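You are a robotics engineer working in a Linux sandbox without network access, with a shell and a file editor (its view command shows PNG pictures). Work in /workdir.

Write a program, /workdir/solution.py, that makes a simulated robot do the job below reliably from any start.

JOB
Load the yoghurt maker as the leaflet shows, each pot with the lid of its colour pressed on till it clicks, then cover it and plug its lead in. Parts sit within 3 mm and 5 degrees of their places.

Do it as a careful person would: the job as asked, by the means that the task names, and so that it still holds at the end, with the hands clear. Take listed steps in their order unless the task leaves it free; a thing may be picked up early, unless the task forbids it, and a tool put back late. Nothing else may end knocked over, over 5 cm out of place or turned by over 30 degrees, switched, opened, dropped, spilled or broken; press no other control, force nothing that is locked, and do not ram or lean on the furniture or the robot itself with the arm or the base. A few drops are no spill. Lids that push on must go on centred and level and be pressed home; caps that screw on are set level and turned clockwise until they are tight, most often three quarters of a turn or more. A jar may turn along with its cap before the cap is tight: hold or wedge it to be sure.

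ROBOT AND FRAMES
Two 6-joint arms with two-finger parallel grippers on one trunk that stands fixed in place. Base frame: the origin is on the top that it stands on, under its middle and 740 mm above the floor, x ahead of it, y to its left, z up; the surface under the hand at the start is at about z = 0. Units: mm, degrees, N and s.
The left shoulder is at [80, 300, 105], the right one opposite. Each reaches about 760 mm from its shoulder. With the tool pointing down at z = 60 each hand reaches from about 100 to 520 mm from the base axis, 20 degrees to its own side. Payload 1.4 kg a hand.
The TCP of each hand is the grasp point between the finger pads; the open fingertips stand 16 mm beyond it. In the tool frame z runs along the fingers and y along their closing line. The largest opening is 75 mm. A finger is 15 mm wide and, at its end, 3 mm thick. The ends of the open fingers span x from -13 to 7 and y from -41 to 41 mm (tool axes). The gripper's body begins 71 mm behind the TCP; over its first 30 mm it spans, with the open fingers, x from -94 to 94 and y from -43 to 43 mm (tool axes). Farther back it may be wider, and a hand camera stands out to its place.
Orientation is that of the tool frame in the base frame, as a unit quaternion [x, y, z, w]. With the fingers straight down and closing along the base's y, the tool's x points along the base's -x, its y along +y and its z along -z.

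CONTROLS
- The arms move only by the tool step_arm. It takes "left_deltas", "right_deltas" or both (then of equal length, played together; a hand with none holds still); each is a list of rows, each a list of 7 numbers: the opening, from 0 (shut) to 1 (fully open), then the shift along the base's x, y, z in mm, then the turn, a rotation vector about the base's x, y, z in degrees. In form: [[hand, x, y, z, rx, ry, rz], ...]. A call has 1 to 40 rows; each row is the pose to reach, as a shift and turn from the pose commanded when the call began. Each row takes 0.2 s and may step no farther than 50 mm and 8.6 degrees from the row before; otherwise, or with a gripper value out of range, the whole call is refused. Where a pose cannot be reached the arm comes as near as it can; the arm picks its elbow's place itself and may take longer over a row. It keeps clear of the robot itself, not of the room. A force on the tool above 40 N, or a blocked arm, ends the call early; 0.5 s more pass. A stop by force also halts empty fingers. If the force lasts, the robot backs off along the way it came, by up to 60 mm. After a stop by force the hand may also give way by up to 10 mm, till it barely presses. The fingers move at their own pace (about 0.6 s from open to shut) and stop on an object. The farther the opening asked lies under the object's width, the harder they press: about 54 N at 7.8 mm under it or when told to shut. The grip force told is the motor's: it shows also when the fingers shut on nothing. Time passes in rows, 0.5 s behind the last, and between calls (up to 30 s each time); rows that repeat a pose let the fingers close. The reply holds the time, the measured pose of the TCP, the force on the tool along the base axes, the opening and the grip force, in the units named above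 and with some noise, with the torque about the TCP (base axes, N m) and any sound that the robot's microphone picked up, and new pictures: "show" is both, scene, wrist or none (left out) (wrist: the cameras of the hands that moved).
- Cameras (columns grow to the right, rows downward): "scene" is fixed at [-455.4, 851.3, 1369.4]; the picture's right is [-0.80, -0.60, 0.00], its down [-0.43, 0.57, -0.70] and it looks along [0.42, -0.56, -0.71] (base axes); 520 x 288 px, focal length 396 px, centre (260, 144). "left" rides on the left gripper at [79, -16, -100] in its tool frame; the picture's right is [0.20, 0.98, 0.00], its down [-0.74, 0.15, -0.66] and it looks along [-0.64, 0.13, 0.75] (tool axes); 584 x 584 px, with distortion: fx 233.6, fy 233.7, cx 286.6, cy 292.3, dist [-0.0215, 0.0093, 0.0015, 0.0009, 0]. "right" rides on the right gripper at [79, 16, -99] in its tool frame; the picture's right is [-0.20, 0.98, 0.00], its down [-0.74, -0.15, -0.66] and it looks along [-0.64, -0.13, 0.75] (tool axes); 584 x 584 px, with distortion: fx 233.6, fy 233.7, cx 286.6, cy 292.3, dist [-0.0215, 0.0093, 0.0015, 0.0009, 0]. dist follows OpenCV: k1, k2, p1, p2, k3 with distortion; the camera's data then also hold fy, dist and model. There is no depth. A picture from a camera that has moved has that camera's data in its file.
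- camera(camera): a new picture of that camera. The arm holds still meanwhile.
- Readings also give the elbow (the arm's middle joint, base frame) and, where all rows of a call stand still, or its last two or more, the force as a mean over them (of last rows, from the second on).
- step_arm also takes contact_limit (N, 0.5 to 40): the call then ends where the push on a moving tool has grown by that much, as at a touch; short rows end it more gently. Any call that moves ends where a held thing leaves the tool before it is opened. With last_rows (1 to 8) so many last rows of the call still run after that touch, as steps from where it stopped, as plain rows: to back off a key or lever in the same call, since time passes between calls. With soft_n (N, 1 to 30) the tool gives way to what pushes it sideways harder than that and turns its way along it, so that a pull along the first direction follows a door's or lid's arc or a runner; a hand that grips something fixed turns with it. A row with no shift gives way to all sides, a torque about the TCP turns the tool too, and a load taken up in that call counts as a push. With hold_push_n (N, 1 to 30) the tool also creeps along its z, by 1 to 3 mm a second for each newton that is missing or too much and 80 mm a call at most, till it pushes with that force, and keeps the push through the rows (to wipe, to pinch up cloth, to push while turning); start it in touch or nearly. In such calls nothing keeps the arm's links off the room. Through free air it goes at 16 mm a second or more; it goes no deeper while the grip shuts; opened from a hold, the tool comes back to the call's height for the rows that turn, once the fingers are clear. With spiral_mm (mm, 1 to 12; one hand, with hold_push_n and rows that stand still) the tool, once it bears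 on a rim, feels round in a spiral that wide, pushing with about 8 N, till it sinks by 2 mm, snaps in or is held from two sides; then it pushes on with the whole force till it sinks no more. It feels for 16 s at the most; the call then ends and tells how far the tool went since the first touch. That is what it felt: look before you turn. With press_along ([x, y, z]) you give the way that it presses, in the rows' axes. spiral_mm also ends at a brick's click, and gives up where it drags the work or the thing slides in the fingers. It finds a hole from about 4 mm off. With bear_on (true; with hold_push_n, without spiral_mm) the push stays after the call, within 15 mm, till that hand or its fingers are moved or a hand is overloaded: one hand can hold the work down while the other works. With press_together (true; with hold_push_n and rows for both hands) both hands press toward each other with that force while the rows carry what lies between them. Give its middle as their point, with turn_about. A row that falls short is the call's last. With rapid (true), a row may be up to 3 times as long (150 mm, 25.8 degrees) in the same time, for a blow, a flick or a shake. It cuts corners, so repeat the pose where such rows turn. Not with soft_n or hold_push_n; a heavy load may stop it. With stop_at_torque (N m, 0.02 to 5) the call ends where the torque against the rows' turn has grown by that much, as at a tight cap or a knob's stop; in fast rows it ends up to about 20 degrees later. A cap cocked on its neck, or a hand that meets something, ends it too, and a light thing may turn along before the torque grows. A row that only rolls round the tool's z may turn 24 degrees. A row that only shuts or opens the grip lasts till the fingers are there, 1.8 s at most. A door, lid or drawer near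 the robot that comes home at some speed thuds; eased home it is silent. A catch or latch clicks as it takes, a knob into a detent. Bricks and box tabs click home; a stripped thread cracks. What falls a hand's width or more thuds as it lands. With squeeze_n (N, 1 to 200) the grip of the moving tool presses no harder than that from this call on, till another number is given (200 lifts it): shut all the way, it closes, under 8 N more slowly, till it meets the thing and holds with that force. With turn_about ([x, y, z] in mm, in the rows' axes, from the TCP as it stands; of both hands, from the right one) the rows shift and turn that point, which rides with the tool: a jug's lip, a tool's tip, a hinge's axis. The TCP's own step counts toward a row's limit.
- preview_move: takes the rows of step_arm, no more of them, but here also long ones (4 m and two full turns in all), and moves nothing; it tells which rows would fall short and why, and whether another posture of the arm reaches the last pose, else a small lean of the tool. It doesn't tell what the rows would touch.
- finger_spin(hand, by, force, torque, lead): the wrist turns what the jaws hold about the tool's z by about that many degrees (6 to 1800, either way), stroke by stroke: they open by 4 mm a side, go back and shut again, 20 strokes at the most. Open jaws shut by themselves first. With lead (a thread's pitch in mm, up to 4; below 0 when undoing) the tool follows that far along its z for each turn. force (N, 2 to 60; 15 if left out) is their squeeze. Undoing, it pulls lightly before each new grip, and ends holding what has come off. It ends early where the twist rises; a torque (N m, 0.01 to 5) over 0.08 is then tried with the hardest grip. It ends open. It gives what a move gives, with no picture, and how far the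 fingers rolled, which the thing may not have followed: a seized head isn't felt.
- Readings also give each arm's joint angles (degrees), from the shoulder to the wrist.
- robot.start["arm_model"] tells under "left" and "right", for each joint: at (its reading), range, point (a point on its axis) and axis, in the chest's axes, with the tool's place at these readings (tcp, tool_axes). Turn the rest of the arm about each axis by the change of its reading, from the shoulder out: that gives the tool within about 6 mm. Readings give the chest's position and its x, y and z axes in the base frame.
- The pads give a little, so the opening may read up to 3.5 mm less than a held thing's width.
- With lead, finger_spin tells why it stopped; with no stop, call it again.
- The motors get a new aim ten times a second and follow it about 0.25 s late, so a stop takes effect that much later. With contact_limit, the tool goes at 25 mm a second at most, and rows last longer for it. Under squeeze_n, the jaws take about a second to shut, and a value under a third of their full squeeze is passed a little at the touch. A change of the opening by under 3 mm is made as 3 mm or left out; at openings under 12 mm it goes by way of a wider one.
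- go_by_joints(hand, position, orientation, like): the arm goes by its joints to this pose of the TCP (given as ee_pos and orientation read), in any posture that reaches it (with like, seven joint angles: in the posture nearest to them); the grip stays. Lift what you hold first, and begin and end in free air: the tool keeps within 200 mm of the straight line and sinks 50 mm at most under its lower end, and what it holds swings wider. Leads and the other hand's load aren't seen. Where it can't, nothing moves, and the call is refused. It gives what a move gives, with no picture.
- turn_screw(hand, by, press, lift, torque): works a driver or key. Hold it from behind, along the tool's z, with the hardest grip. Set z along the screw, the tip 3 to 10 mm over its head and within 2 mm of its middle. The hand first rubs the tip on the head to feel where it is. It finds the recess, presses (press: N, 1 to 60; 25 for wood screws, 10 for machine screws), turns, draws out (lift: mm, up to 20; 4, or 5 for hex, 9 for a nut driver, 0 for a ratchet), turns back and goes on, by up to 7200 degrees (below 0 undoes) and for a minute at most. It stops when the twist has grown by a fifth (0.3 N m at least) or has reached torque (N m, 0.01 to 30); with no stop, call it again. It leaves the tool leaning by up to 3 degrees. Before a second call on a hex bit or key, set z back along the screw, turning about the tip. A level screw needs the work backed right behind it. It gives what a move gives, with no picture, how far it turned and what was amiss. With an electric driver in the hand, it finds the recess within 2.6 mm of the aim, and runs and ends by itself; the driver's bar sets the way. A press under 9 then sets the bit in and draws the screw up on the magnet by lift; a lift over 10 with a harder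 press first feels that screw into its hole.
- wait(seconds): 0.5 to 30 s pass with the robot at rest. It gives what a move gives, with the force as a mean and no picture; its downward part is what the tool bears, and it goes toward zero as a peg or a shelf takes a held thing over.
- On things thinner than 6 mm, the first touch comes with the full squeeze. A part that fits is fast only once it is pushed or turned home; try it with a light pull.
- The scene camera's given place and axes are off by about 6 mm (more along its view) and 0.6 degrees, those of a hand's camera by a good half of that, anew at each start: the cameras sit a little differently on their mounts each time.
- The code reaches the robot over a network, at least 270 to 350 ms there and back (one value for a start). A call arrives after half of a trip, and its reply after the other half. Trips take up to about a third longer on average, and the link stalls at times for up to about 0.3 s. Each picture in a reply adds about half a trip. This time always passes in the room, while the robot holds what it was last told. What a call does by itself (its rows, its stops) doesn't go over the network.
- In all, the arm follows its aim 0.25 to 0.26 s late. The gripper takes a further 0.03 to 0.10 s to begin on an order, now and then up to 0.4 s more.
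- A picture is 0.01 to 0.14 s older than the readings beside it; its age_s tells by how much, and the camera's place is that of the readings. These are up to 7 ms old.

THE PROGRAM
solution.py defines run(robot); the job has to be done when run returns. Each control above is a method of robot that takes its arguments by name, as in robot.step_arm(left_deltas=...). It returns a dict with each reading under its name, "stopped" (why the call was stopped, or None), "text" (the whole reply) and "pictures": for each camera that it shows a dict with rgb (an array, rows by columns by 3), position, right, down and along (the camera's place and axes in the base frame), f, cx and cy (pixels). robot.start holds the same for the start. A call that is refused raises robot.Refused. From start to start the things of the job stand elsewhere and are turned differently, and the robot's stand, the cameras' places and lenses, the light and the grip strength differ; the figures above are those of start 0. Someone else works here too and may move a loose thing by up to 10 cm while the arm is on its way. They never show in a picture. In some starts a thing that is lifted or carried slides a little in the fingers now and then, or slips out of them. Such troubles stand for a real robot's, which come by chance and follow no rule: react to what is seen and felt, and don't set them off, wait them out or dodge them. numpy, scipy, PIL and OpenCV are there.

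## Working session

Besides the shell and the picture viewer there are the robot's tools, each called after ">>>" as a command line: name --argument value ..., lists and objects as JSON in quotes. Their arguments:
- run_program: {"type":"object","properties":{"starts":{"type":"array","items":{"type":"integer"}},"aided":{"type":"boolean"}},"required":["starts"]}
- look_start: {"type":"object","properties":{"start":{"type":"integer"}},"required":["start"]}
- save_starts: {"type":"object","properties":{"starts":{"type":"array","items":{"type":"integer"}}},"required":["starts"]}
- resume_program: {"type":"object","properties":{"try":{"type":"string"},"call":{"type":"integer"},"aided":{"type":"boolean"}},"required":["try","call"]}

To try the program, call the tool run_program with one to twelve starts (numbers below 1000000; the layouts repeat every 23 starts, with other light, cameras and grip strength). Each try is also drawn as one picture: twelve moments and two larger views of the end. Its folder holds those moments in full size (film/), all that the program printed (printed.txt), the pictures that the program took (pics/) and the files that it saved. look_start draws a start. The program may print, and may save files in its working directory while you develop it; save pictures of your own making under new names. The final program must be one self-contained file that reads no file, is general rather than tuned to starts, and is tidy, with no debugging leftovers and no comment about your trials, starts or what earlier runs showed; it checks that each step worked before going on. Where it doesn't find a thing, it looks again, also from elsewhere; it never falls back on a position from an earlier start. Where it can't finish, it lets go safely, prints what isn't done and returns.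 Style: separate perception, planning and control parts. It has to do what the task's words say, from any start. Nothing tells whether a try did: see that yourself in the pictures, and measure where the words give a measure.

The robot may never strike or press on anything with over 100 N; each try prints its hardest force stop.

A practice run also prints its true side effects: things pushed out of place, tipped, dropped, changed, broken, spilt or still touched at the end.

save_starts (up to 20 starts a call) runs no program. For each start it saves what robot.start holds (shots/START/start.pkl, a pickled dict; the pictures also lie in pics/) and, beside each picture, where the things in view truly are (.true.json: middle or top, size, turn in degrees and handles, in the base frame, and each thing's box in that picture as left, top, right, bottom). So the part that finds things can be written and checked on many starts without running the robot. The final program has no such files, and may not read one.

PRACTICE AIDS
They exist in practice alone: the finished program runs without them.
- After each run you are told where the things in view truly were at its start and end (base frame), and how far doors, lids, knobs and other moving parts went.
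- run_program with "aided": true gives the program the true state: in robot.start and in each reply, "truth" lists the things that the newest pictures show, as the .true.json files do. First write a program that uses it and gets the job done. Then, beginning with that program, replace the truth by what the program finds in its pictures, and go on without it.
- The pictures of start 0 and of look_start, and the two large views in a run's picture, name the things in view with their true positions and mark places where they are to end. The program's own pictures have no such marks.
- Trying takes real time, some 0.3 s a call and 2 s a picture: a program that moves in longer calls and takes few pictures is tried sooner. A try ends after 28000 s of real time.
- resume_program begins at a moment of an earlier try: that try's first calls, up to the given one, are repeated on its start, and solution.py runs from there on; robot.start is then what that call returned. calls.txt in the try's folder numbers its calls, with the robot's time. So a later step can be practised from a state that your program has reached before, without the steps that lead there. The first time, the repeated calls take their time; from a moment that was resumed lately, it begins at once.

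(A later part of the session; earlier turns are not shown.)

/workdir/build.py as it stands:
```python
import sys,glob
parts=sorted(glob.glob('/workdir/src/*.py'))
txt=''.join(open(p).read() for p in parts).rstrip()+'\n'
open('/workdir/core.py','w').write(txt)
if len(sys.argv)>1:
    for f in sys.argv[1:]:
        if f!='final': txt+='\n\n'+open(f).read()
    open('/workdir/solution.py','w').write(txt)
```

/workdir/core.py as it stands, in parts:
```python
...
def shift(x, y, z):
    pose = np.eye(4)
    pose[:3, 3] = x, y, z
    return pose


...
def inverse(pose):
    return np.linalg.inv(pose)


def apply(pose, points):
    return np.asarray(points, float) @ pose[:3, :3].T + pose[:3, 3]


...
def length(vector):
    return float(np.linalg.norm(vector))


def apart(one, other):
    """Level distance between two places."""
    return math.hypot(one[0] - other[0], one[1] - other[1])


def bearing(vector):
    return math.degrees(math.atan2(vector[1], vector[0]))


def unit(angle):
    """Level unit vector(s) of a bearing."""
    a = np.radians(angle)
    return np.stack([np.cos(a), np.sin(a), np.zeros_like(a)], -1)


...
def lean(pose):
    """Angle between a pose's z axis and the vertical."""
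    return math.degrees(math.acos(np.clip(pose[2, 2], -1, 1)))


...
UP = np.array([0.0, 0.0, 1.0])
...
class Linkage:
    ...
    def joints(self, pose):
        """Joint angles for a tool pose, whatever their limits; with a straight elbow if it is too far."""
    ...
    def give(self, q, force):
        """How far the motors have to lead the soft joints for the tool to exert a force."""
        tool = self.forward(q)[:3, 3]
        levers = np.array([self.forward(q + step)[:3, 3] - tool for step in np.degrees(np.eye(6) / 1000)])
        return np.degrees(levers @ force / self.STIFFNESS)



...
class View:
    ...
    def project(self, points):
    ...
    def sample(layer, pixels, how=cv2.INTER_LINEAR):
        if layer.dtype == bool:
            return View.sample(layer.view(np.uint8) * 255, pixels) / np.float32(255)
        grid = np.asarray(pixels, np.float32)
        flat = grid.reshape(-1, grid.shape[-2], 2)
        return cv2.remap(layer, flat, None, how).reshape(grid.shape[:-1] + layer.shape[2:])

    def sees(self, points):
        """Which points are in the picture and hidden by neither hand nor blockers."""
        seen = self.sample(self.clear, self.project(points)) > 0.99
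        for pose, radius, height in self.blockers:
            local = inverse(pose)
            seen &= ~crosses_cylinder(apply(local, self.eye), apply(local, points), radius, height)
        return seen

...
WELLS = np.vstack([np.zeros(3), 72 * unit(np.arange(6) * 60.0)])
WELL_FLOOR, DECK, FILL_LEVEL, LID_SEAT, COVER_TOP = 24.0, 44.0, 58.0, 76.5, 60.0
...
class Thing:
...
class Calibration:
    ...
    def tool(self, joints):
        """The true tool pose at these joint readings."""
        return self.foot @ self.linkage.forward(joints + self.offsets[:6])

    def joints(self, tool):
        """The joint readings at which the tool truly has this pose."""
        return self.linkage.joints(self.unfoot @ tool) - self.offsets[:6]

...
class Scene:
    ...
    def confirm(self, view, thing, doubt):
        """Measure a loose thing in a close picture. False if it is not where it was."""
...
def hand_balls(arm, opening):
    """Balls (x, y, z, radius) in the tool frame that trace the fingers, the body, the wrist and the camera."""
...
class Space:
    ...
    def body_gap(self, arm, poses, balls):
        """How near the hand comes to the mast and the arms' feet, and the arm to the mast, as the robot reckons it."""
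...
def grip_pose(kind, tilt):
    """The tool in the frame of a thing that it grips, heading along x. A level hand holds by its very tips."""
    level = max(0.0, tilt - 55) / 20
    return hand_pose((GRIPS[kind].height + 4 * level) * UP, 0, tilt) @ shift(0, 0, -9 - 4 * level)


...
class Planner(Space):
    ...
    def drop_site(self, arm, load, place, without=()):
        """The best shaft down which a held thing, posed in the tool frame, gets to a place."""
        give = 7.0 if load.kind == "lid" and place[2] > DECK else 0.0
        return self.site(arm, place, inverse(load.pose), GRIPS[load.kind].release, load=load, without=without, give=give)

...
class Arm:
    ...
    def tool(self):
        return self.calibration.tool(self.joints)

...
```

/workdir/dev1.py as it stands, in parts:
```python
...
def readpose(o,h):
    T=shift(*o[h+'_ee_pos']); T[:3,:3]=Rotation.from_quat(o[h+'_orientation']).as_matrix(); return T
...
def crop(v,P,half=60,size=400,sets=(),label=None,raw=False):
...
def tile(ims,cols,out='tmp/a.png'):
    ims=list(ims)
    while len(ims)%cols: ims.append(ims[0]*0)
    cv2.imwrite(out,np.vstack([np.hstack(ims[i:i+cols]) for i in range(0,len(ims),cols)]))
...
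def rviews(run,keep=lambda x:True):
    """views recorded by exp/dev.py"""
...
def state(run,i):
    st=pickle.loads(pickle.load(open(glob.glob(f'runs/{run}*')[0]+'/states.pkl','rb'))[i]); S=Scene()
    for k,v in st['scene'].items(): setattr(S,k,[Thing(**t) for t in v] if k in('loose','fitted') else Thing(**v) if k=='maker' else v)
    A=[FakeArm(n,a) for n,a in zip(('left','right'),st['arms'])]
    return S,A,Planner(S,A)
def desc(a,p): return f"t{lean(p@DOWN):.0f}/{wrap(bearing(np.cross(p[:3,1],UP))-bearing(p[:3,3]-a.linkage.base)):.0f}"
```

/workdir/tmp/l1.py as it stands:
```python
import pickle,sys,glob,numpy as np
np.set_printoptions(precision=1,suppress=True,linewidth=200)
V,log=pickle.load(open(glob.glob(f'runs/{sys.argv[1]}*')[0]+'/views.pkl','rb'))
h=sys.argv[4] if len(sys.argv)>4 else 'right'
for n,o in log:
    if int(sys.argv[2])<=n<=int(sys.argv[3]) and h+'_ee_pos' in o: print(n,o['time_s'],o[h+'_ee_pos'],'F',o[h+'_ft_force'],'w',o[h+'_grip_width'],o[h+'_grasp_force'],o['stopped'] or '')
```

```bash
cd /workdir && cat src/20_geometry.py; sed -n 1,138p src/40_shapes.py
```

```text
# =============================================================================
# Geometry: poses and the arms' kinematics
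# =============================================================================

def turn(axis, angle):
    """Pose that turns about the x (0), y (1) or z (2) axis."""
    c, s = math.cos(math.radians(angle)), math.sin(math.radians(angle))
    i, j = (axis + 1) % 3, (axis + 2) % 3
    pose = np.eye(4)
    pose[i, i], pose[i, j], pose[j, i], pose[j, j] = c, -s, s, c
    return pose


def shift(x, y, z):
    pose = np.eye(4)
    pose[:3, 3] = x, y, z
    return pose


def twist(vector):
    """Pose from a shift and a rotation vector."""
    pose = shift(*vector[:3])
    pose[:3, :3] = cv2.Rodrigues(np.radians(np.asarray(vector[3:], float)))[0]
    return pose


def untwist(pose):
    return np.r_[pose[:3, 3], Rotation.from_matrix(pose[:3, :3]).as_rotvec(degrees=True)]


def inverse(pose):
    return np.linalg.inv(pose)


def apply(pose, points):
    return np.asarray(points, float) @ pose[:3, :3].T + pose[:3, 3]


def difference(start, end):
    """Shift and rotation vector from one pose to another, in base axes."""
    return np.r_[end[:3, 3] - start[:3, 3], untwist(end @ inverse(start))[3:]]


def moved(pose, change):
    """The inverse of difference."""
    result = twist(np.r_[0, 0, 0, change[3:]]) @ pose
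    result[:3, 3] = pose[:3, 3] + change[:3]
    return result


def line(start, end, step=25.0, swing=4.5, least=1):
    """Poses along a straight move, without its start."""
    change = difference(start, end)
    count = math.ceil(max(1, least, length(change[:3]) / step, length(change[3:]) / swing))
    return [moved(start, change * (index + 1) / count) for index in range(count)]


def sweep(centre, start, end, step=30.0, swing=5.5):
    """Poses along a move that swings round an upright axis, without its start."""
    first, last = bearing(start[:3, 3] - centre), bearing(end[:3, 3] - centre)
    local = inverse(standing(centre, first)) @ start
    change = difference(local, inverse(standing(centre, last)) @ end)
    travel = length(change[:3]) + math.radians(abs(last - first)) * length(local[:2, 3])
    count = max(1, math.ceil(travel / step), math.ceil((length(change[3:]) + abs(last - first)) / swing))
    return [standing(centre, first + (last - first) * part) @ moved(local, change * part)
            for part in np.arange(1, count + 1) / count]


def raised(pose, height):
    return shift(0, 0, height) @ pose


def length(vector):
    return float(np.linalg.norm(vector))


def apart(one, other):
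    """Level distance between two places."""
    return math.hypot(one[0] - other[0], one[1] - other[1])


def bearing(vector):
    return math.degrees(math.atan2(vector[1], vector[0]))


def unit(angle):
    """Level unit vector(s) of a bearing."""
    a = np.radians(angle)
    return np.stack([np.cos(a), np.sin(a), np.zeros_like(a)], -1)


def wrap(angle, period=360.0):
    return (angle + period / 2) % period - period / 2


def lean(pose):
    """Angle between a pose's z axis and the vertical."""
    return math.degrees(math.acos(np.clip(pose[2, 2], -1, 1)))


def standing(place, yaw=0.0):
    return shift(*place) @ turn(2, yaw)


DOWN = np.diag([-1.0, 1.0, -1.0, 1.0])
UP = np.array([0.0, 0.0, 1.0])


def hand_pose(place, heading, tilt, roll=0.0):
    """Fingers down, leant by tilt towards heading; the camera trails behind."""
    return standing(place, heading) @ turn(1, -tilt) @ turn(2, roll) @ DOWN


class Linkage:
    """The six moving joints of one arm."""
    LOW = np.array([-148.0, -88, 12, -88, 2, -118])
    HIGH = np.array([173.0, 118, 175, 88, 178, 118])
    STRETCHED = 29.0    # with a straighter elbow the arm follows poorly
    STIFFNESS = np.array([170, 200, 200, 16, 14, 8.7])      # N m per radian
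    SHOULDER, UPPER, FORE, RISE, WRIST = (20, 0, 105), 264.0, 245.0, 60.0, 74.0
    TOOL = np.array([44.0, 0.0, 166.3])

    def __init__(self, name):
        self.side = 1 if name == "right" else -1
        self.base = np.array([60.0, -300.0 * self.side, 0.0])

    def frames(self, q):
        """Poses at the shoulder, elbow, forearm's end, wrist and tool."""
        s = self.side
        shoulder = standing(self.base, s * q[0]) @ shift(*self.SHOULDER) @ turn(1, q[1])
        elbow = shoulder @ shift(0, 0, self.UPPER) @ turn(1, q[2] - 90)
        fore = elbow @ shift(self.FORE, 0, self.RISE) @ turn(1, q[3] - 90)
        wrist = fore @ shift(0, 0, -self.WRIST) @ turn(0, s * (90 - q[4])) @ turn(2, -s * q[5]) @ DOWN
        return shoulder, elbow, fore, wrist, wrist @ shift(*self.TOOL)

    def forward(self, q):
        return self.frames(q)[-1]

    def joints(self, pose):
        """Joint angles for a tool pose, whatever their limits; with a straight elbow if it is too far."""
        wrist = pose[:3, 3] - pose[:3, :3] @ self.TOOL - self.base
        swing = bearing(wrist)
        m = turn(2, -swing) @ pose @ DOWN
        pitch = math.atan2(m[0, 2], m[2, 2])
        x = math.hypot(wrist[0], wrist[1]) - self.SHOULDER[0] + self.WRIST * math.sin(pitch)
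        z = wrist[2] - self.SHOULDER[2] + self.WRIST * math.cos(pitch)
        fore = math.hypot(self.FORE, self.RISE)
        cosine = np.clip((x * x + z * z - self.UPPER ** 2 - fore ** 2) / (2 * self.UPPER * fore), -1, 1)
        bend = math.acos(cosine)
        q2 = math.atan2(x, z) - math.atan2(fore * math.sin(bend), self.UPPER + fore * cosine)
        q3 = bend + math.atan2(self.RISE, self.FORE)
        q5 = math.pi / 2 + self.side * math.asin(np.clip(m[1, 2], -1, 1))
        q6 = -self.side * math.atan2(m[1, 0], m[1, 1])
        return np.degrees([self.side * math.radians(swing), q2, q3, pitch - q2 - q3 + math.pi, q5, q6])

    def room(self, q):
        """How far the joints are from their nearest limit."""
        return min((q - self.LOW).min(), (self.HIGH - q).min())

    def give(self, q, force):
        """How far the motors have to lead the soft joints for the tool to exert a force."""
        tool = self.forward(q)[:3, 3]
        levers = np.array([self.forward(q + step)[:3, 3] - tool for step in np.degrees(np.eye(6) / 1000)])
        return np.degrees(levers @ force / self.STIFFNESS)



# =============================================================================
# Perception: the shapes of the things
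# =============================================================================

# A thing's frame lies in the middle of its foot. The maker's x points to its socket, the plug's to its nose.
RADIUS = {"pot": 27.3, "lid": 28.0, "maker": 115.0, "cover": 107.0, "plug": 24.0}
HEIGHT = {"pot": 64.0, "lid": 16.0, "maker": 52.0, "cover": 84.0, "plug": 16.0}
MIDDLE = {"pot": 58.0, "lid": 8.0, "maker": 44.0, "cover": 75.0, "plug": 8.0}
WELLS = np.vstack([np.zeros(3), 72 * unit(np.arange(6) * 60.0)])
WELL_FLOOR, DECK, FILL_LEVEL, LID_SEAT, COVER_TOP = 24.0, 44.0, 58.0, 76.5, 60.0
PLUG_SEAT = standing((149.0, 0.0, 16.0), 180)
PLUG_NOSE = 11.0
PLUG_BOXES = [((-15.6, -9.4, 0.5), (15.6, 9.4, 15.6)), ((15, -6.8, 4.5), (26.8, 6.8, 11.5)),
              ((-27, -3.5, 5), (-15, 3.5, 11))]


@dataclass(eq=False)
class Thing:
    kind: str
    colour: str
    pose: np.ndarray
    error: float = 10.0     # how far its place may be off
    support: float = 0.0    # how much the pictures vouch for it

    @property
    def place(self):
        return self.pose[:3, 3]

    @property
    def name(self):
        return f"{self.colour} {self.kind}" if self.kind in ("pot", "lid") else self.kind

    @property
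    def blocker(self):
        """The cylinder that it hides things behind."""
        if self.kind == "cover":
            return raised(self.pose, COVER_TOP), 16.0, 24.0
        return self.pose, RADIUS[self.kind], HEIGHT[self.kind]

    @property
    def solids(self):
        """Upright cylinders (x, y, radius, top) that fill it out."""
        parts = {"maker": [(0, 0, 115, 48), (117, 0, 20, 36), (0, 85, 45, 42)],
                 "cover": [(0, 0, 107, 52), (0, 0, 85, 61), (0, 0, 16, 84)], "plug": [(0, 0, 14, 16)]}
        return [(*apply(self.pose, (x, y, 0))[:2], radius, self.place[2] + top)
                for x, y, radius, top in parts.get(self.kind, [(0, 0, RADIUS[self.kind], HEIGHT[self.kind])])]

    def edges(self, eye):
        """Samples of its edges that show from an eye in its own frame."""
        if self.kind in ("pot", "lid"):
            return (pot_edges if self.kind == "pot" else lid_edges)(eye, self.colour)
        return {"maker": maker_edges, "cover": cover_edges, "plug": plug_edges}[self.kind](eye)


def flanks(radius, foot, top, tone, eye, count=4):
    """The two upright outlines of a cylinder."""
    half = math.degrees(math.acos(min(1.0, radius / length(eye[:2]))))
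    left, right = radius * unit(bearing(eye) - half), radius * unit(bearing(eye) + half)
    return np.vstack([edge(left + top * UP, left + foot * UP, tone, count),
                      edge(right + foot * UP, right + top * UP, tone, count)])


def lid_edges(eye, colour):
    tone = TONES[colour]
    return np.vstack([arc(27.6, 14.7, tone, eye, -1), arc(27.6, 0.5, tone, eye, 1)])


def pot_edges(eye, colour):
    """The yoghurt's surface and the label. A white label is faint, so the yoghurt's foot stands in for it."""
    tone = np.array(TONES[colour])
    rows = [arc(21.5, FILL_LEVEL, TONES["white"], eye, -1), flanks(27.3, 23.8, 44.1, tone, eye)]
    if colour != "white":
        return np.vstack(rows + [arc(27.3, 44.1, -tone, eye, 1), arc(27.3, 23.8, tone, eye, 1)])
    rows.append(arc(21.5, FILL_LEVEL, LIGHT, eye, 1, count=24))
    if eye[2] > 1.8 * length(eye[:2]):
        return np.vstack(rows + [arc(27.3, 23.8, tone, eye, 1)])
    return np.vstack(rows + [arc(23.1, 2.5, tone, eye, 1), flanks(25.1, 7, 21, tone, eye, 3)])


def held_edges(thing, eye):
    """In the hand's shadow what is white may be darker than what lies behind it, but any label shows well."""
    if thing.kind == "pot":
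        tone = np.array(TONES[thing.colour])
        return np.vstack([arc(21.5, FILL_LEVEL, ANY, eye, -1, count=32), arc(27.3, 44.1, -tone, eye, 1),
                          arc(27.3, 23.8, tone, eye, 1), arc(23.1, 2.5, ANY, eye, 1, count=16)])
    rows = thing.edges(eye)
    if thing.colour == "white":
        rows[:, 6:] = ANY
    return rows


def maker_edges(eye):
    rows = [arc(114.7, 51.3, ANY, eye, -1, count=90)]
    for well in WELLS:
        rows += [arc(29.7, DECK, ANY, eye, 1, well, 30), arc(28.2, 41.2, ANY, eye, -1, well, 30)]
    return np.vstack(rows)


def knob_edges(eye):
    return np.vstack([arc(14.0, 83.8, ANY, eye, -1, count=32), flanks(15.7, 69.5, 82.5, ANY, eye, 6),
                      arc(11.7, 60.3, (-0.6, 0, -0.6), eye, 1, count=32)])


def cover_edges(eye):
    return np.vstack([knob_edges(eye), arc(107.0, 0.5, (0, -0.5, -0.5), eye, 1, count=40)])


def crosses_box(eye, points, low, high):
    """Which sight lines through the points meet a box, before or behind them."""
    ray = points - eye
    ray = np.where(np.abs(ray) < 1e-9, 1e-9, ray)
    one, other = (low - eye) / ray, (high - eye) / ray
    return np.minimum(one, other).max(1) < np.maximum(one, other).min(1)


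def box_outline(boxes, tone, eye, spacing):
    """The outline of a group of boxes, each given by two opposite corners."""
    rows = [np.zeros((0, 9))]
    for (low, high), axis, out_i, out_j in product(boxes, range(3), (-1, 1), (-1, 1)):
        i, j = (axis + 1) % 3, (axis + 2) % 3
        start = np.array(low, float)
        start[i], start[j] = (high if out_i > 0 else low)[i], (high if out_j > 0 else low)[j]
        end = start.copy()
        end[axis] = high[axis]
        faces_i, faces_j = (eye - start)[i] * out_i > 0, (eye - start)[j] * out_j > 0
        if faces_i == faces_j:
            continue
        if (out_i * out_j > 0) != faces_i:
            start, end = end, start
        part = edge(start, end, tone, max(1, int(length(end - start) / spacing) - 1))
        for other in boxes:
            if other != (low, high):
                part = part[~crosses_box(eye, part[:, :3], np.subtract(other[0], 0.7), np.add(other[1], 0.7))]
        rows.append(part)
    return np.vstack(rows)
```

```bash
cd /workdir && sed -n '514,526p' runs/056_start49/calls.txt | cut -c1-300; grep -h "out of reach" runs/0[345]*/trace.txt | sed -E 's/^[0-9]+ [0-9]+s ! //; s/[0-9.]+/N/g; s/(left|right)/H/g' | sort | uniq -c | sort -rn | head -12 | cut -c1-260; ./py tmp/l1.py 056_start49 512 527; grep -l "out of reach" exp/*.py
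```

```text
514 1003.3 s step_arm
515 1004.5 s step_arm
516 1005.7 s step_arm
517 1006.8 s step_arm
518 1007.9 s step_arm
519 1009.0 s step_arm
520 1010.0 s step_arm
521 1011.2 s step_arm
522 1012.2 s step_arm
523 1013.8 s step_arm
524 1015.3 s step_arm
525 1017.2 s step_arm
526 1025.9 s step_arm
     51 H hand out of reach, approached as far as the arm can: row N (row N: joint N at its end (N is at the shoulder); short by N mm and N degrees)
     25 H hand out of reach, approached as far as the arm can: row N (row N: the arm would meet the robot's body; short by N mm and N degrees)
      4 H hand out of reach, approached as far as the arm can: row N (row N: the arm can't take that pose from this posture; short by N mm and N degrees)
      2 H hand out of reach, approached as far as the arm can: row N (row N: the arm is stretched; short by N mm and N degrees)
512 999.6 [292.5, -334.7, 90.6] F [-5.4, -0.3, 5.8] w 54.2 56.9 
513 1001.5 [291.4, -333.5, 88.0] F [-1.9, 0.1, 7.7] w 54.2 56.8 
514 1003.3 [290.7, -333.6, 87.1] F [-3.8, 0.0, 14.5] w 54.2 56.7 
515 1004.5 [290.8, -333.7, 86.4] F [-9.9, 0.2, 22.1] w 54.2 56.3 
516 1005.7 [290.8, -333.7, 86.4] F [-10.5, 0.5, 21.5] w 54.2 57.2 
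517 1006.8 [290.8, -333.7, 86.4] F [-10.0, -0.3, 22.0] w 54.2 57.0 
518 1007.9 [290.8, -333.7, 86.4] F [-10.7, 0.1, 21.4] w 54.2 56.6 
519 1009.0 [290.8, -333.7, 86.4] F [-9.9, 0.0, 20.9] w 54.2 57.1 
520 1010.0 [290.8, -333.7, 86.3] F [-9.3, 0.0, 21.2] w 54.2 57.4 
521 1011.2 [290.8, -333.7, 86.3] F [-9.2, -0.7, 22.3] w 54.2 56.7 
522 1012.2 [290.8, -333.7, 86.3] F [-9.3, 0.5, 21.9] w 54.2 56.7 
523 1013.8 [290.4, -333.5, 85.8] F [-9.2, -0.1, 23.6] w 54.2 57.7 
524 1015.3 [290.4, -333.5, 85.8] F [-9.9, -0.9, 23.4] w 54.2 57.1 
525 1017.2 [277.2, -331.6, 115.0] F [0.5, 0.2, -2.7] w 54.2 56.8 
526 1025.9 [368.7, 205.9, 105.3] F [0.5, 1.1, -2.1] w 54.2 56.8 
527 1028.2 [376.1, 215.9, 43.0] F [-1.6, -3.0, 4.9] w 53.8 54.9 
```

```bash
cd /workdir && cat > tmp/s2.py <<'E'
from dev1 import *
S,A,P=state('056_start49',14)
a=A[1]; V,log=pickle.load(open('runs/056_start49/views.pkl','rb')); log=dict(log)
q=a.linkage.joints(readpose(log[513],'right')); print(q)
for F in (0,9,12,20,33):
    qq=q+a.linkage.give(q,-F*UP); p=a.calibration.tool(qq)
    print(F,p[:3,3],desc(a,p),round(P.body_gap(a,[p],hand_balls(a,54)),1),round(P.body_gap(a,[p],hand_balls(a,66)),1))
for t in (15,25,30,35,40,45):
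    lid=Thing('lid','yellow',inverse(grip_pose('lid',t)))
    sh=P.drop_site(a,lid,apply(S.maker.pose,WELLS[3]+LID_SEAT*UP))
    if sh:
        q=a.calibration.joints(sh.pose)
        print(t,desc(a,sh.pose),round(sh.cost,1),[round(P.body_gap(a,[a.calibration.tool(q+a.linkage.give(q,-F*UP))],hand_balls(a,66)),1) for F in (0,15,33)])
E
./py tmp/s2.py
```

```text
[-14.04 -35.21 143.04  34.43  77.23 -17.82]
0 [ 291.13 -331.03   97.02] t43/15 22.6 22.6
9 [ 273.78 -328.89   81.49] t38/15 7.2 7.2
12 [ 267.76 -328.13   76.7 ] t36/14 2.2 2.2
20 [ 251.2  -325.97   64.88] t32/14 -10.9 -10.9
33 [ 222.94 -322.15   48.79] t25/13 -30.7 -30.7
15 t15/15 2.2 [np.float64(64.9), np.float64(59.9), np.float64(54.0)]
25 t25/15 2.2 [np.float64(48.1), np.float64(37.5), np.float64(26.1)]
30 t30/15 2.1 [np.float64(38.1), np.float64(23.8), np.float64(8.9)]
35 t35/15 2.0 [np.float64(29.7), np.float64(11.0), np.float64(-8.2)]
40 t40/15 2.0 [np.float64(23.3), np.float64(0.1), np.float64(-24.6)]
45 t45/31 2.2 [np.float64(41.4), np.float64(20.0), np.float64(-2.2)]
```

```bash
cd /workdir && cat > tmp/s3.py <<'E'
from dev1 import *
V=rviews('056_start56',lambda x:x['n'] in (557,559,562,572,485,488,471,480,574))
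ims=[]
for n,P0,h in ((557,[254,-4,8],50),(559,[254,-4,8],70),(562,[254,-4,8],80),(572,[253,0,68],100),(485,[283,-700,8],50),(485,[283,-700,8],70),(488,[283,-701,8],80),(480,[261,-48,68],100)):
    ims.append(crop(V[n],P0,half=h,size=300,label=n))
tile(ims,4)
E
./py tmp/s3.py
```

```text
(no output)
```

View /workdir/tmp/a.png

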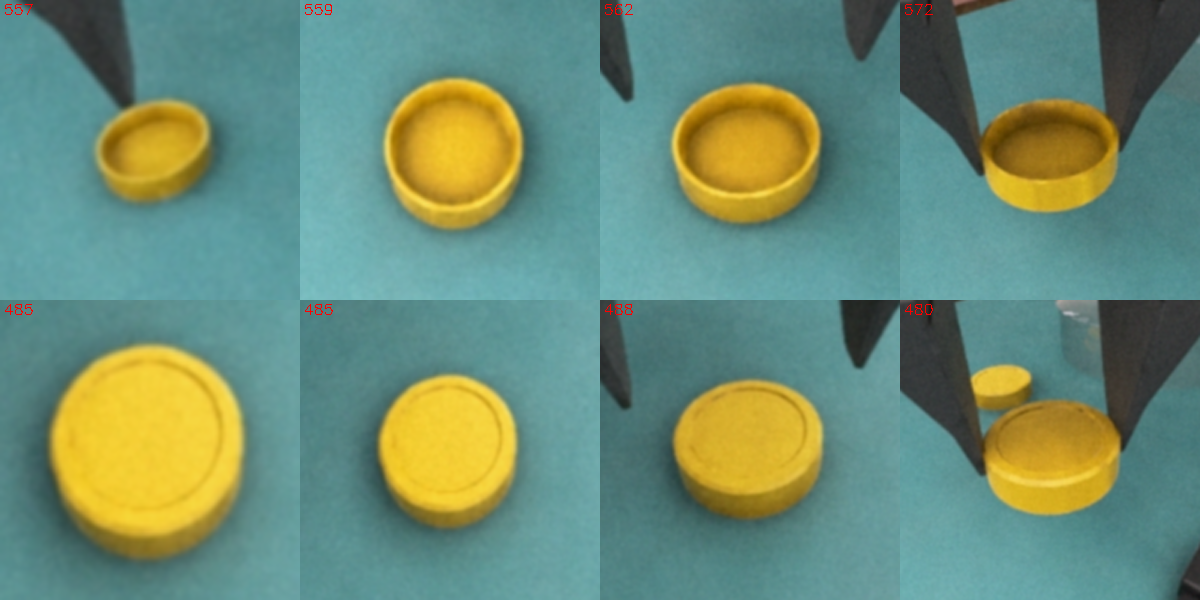

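```bash
cd /workdir && sed -n 160,172p src/40_shapes.py; cat src/10_head.py; cat > tmp/s4.py <<'E'
from dev1 import *
def prof(v,lid):
    eye=apply(inverse(lid.pose),v.eye); out=[]
    for r in (0,10,16,18,20,21,22,23,24,25,26,27):
        P=apply(lid.pose,r*unit(bearing(eye)+180+np.arange(-70,71,10))+15.5*UP); ok=v.sees(P)
        out.append(np.median(v.sample(v.image,v.project(P)).mean(1)[ok]) if ok.sum()>3 else np.nan)
    return np.array(out)
np.set_printoptions(precision=0)
for run,lo,hi in (('056_start56',330,700),('052_start60',330,420)):
  V=rviews(run,lambda x:lo<x['n']<hi and x['by'] in('inspect','descend') and not x['load'])
  for n,v in V.items():
    L=[t for t in v.scene.loose if t.kind=='lid']
    if not L: continue
    t=min(L,key=lambda t:apart(t.place,v.tool[:3,3]))
    if v.scene.confirm(v,t,8): print(n,t.colour,round(length(v.eye-t.place)),round(lean(shift(0,0,0)@np.eye(4))+math.degrees(math.atan2(apart(v.eye,t.place),v.eye[2]))),prof(v,t))
E
./py tmp/s4.py
```

```text
    return np.vstack(every)


def rings(radii, z, count=16):
    return np.vstack([radius * unit(np.arange(count) * 360 / count) + z * UP for radius in radii])


def front(radius, levels, eye):
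    """Points on the side of a cylinder that faces the eye."""
    return np.vstack([radius * unit(bearing(eye) + np.linspace(-50, 50, 9)) + z * UP for z in levels])


def looks_right(view, thing):
"""Load a yoghurt maker with seven pots, lid them, cover it and plug it in.

The file has five parts: geometry, perception, planning, control and the job.
Units are mm, degrees and N. Poses are 4 x 4 matrices in the base frame.
"""
import math
import re
from contextlib import suppress
from dataclasses import dataclass, replace
from functools import cache, partial
from itertools import product

import cv2
import numpy as np
from scipy import ndimage
from scipy.optimize import least_squares
from scipy.spatial.transform import Rotation


class Trouble(Exception):
    """A step did not work out as it should."""

353 purple 246 29 [134. 132. 132. 131. 126. 118. 116. 122. 127. 128. 129. 132.]
356 purple 184 39 [112. 112. 110. 110. 107. 102. 101. 102. 107. 106. 108. 113.]
388 purple 246 29 [112. 111. 110. 111. 109. 106. 105. 107. 109. 108. 106. 106.]
391 purple 183 39 [96. 96. 93. 94. 92. 92. 93. 93. 92. 91. 94. 96.]
427 purple 232 33 [120. 123. 122. 121. 113. 101.  97. 105. 116. 122. 123. 121.]
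431 purple 179 46 [114. 113. 113. 113. 102.  92.  88.  98. 104. 110. 114. 119.]
468 yellow 243 28 [180. 179. 179. 179. 177. 173. 174. 177. 181. 183. 175. 149.]
471 yellow 184 40 [140. 142. 140. 138. 136. 133. 133. 138. 141. 142. 135. 119.]
485 yellow 240 27 [170. 170. 170. 170. 164. 154. 151. 162. 169. 172. 167. 148.]
488 yellow 179 39 [147. 147. 145. 145. 139. 128. 127. 138. 146. 148. 143. 129.]
520 yellow 236 31 [167. 166. 164. 163. 163. 159. 158. 162. 165. 167. 163. 146.]
523 yellow 174 43 [147. 141. 139. 140. 136. 133. 131. 135. 141. 142. 138. 122.]
559 yellow 239 27 [158. 145. 115. 106. 117. 124. 131. 138. 147. 156. 160. 146.]
562 yellow 181 39 [136. 108.  88.  97. 111. 117. 122. 128. 136. 142. 145. 130.]
658 yellow 236 27 [169. 158. 129. 119. 126. 133. 142. 150. 160. 172. 180. 164.]
661 yellow 180 39 [144. 114.  95. 106. 121. 128. 137. 142. 147. 156. 153. 134.]
331 white 202 39 [247. 247. 246. 245. 241. 231. 231. 243. 245. 244. 227. 182.]
334 white 154 56 [215. 217. 215. 209. 189. 187. 193. 206. 208. 202. 191. 162.]
373 purple 234 26 [119. 120. 119. 118. 113. 104. 102. 107. 113. 115. 114. 114.]
376 purple 172 37 [115. 117. 116. 116. 108.  97.  95. 106. 114. 119. 120. 124.]
407 purple 223 45 [117. 118. 118. 117. 110. 103. 100. 108. 112. 116. 120. 123.]
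410 purple 156 55 [117. 120. 121. 117. 104.  94.  96. 108. 116. 119. 123. 129.]
```

```bash
cd /workdir; ls; wc -l src/*
```

```text
ba0.py
build.py
core.py
dev0.py
dev1.py
exp
explib.py
kin0.py
mk
mont.py
pics
py
refine.py
runs
shots
solution.py
src
start0
tmp
trc
    22 src/10_head.py
   167 src/20_geometry.py
   224 src/30_view.py
   198 src/40_shapes.py
   206 src/45_find.py
    98 src/50_calibrate.py
   192 src/55_scene.py
   226 src/60_room.py
   204 src/65_plan.py
   145 src/70_control.py
   330 src/75_handle.py
   184 src/80_job.py
  2196 total
```

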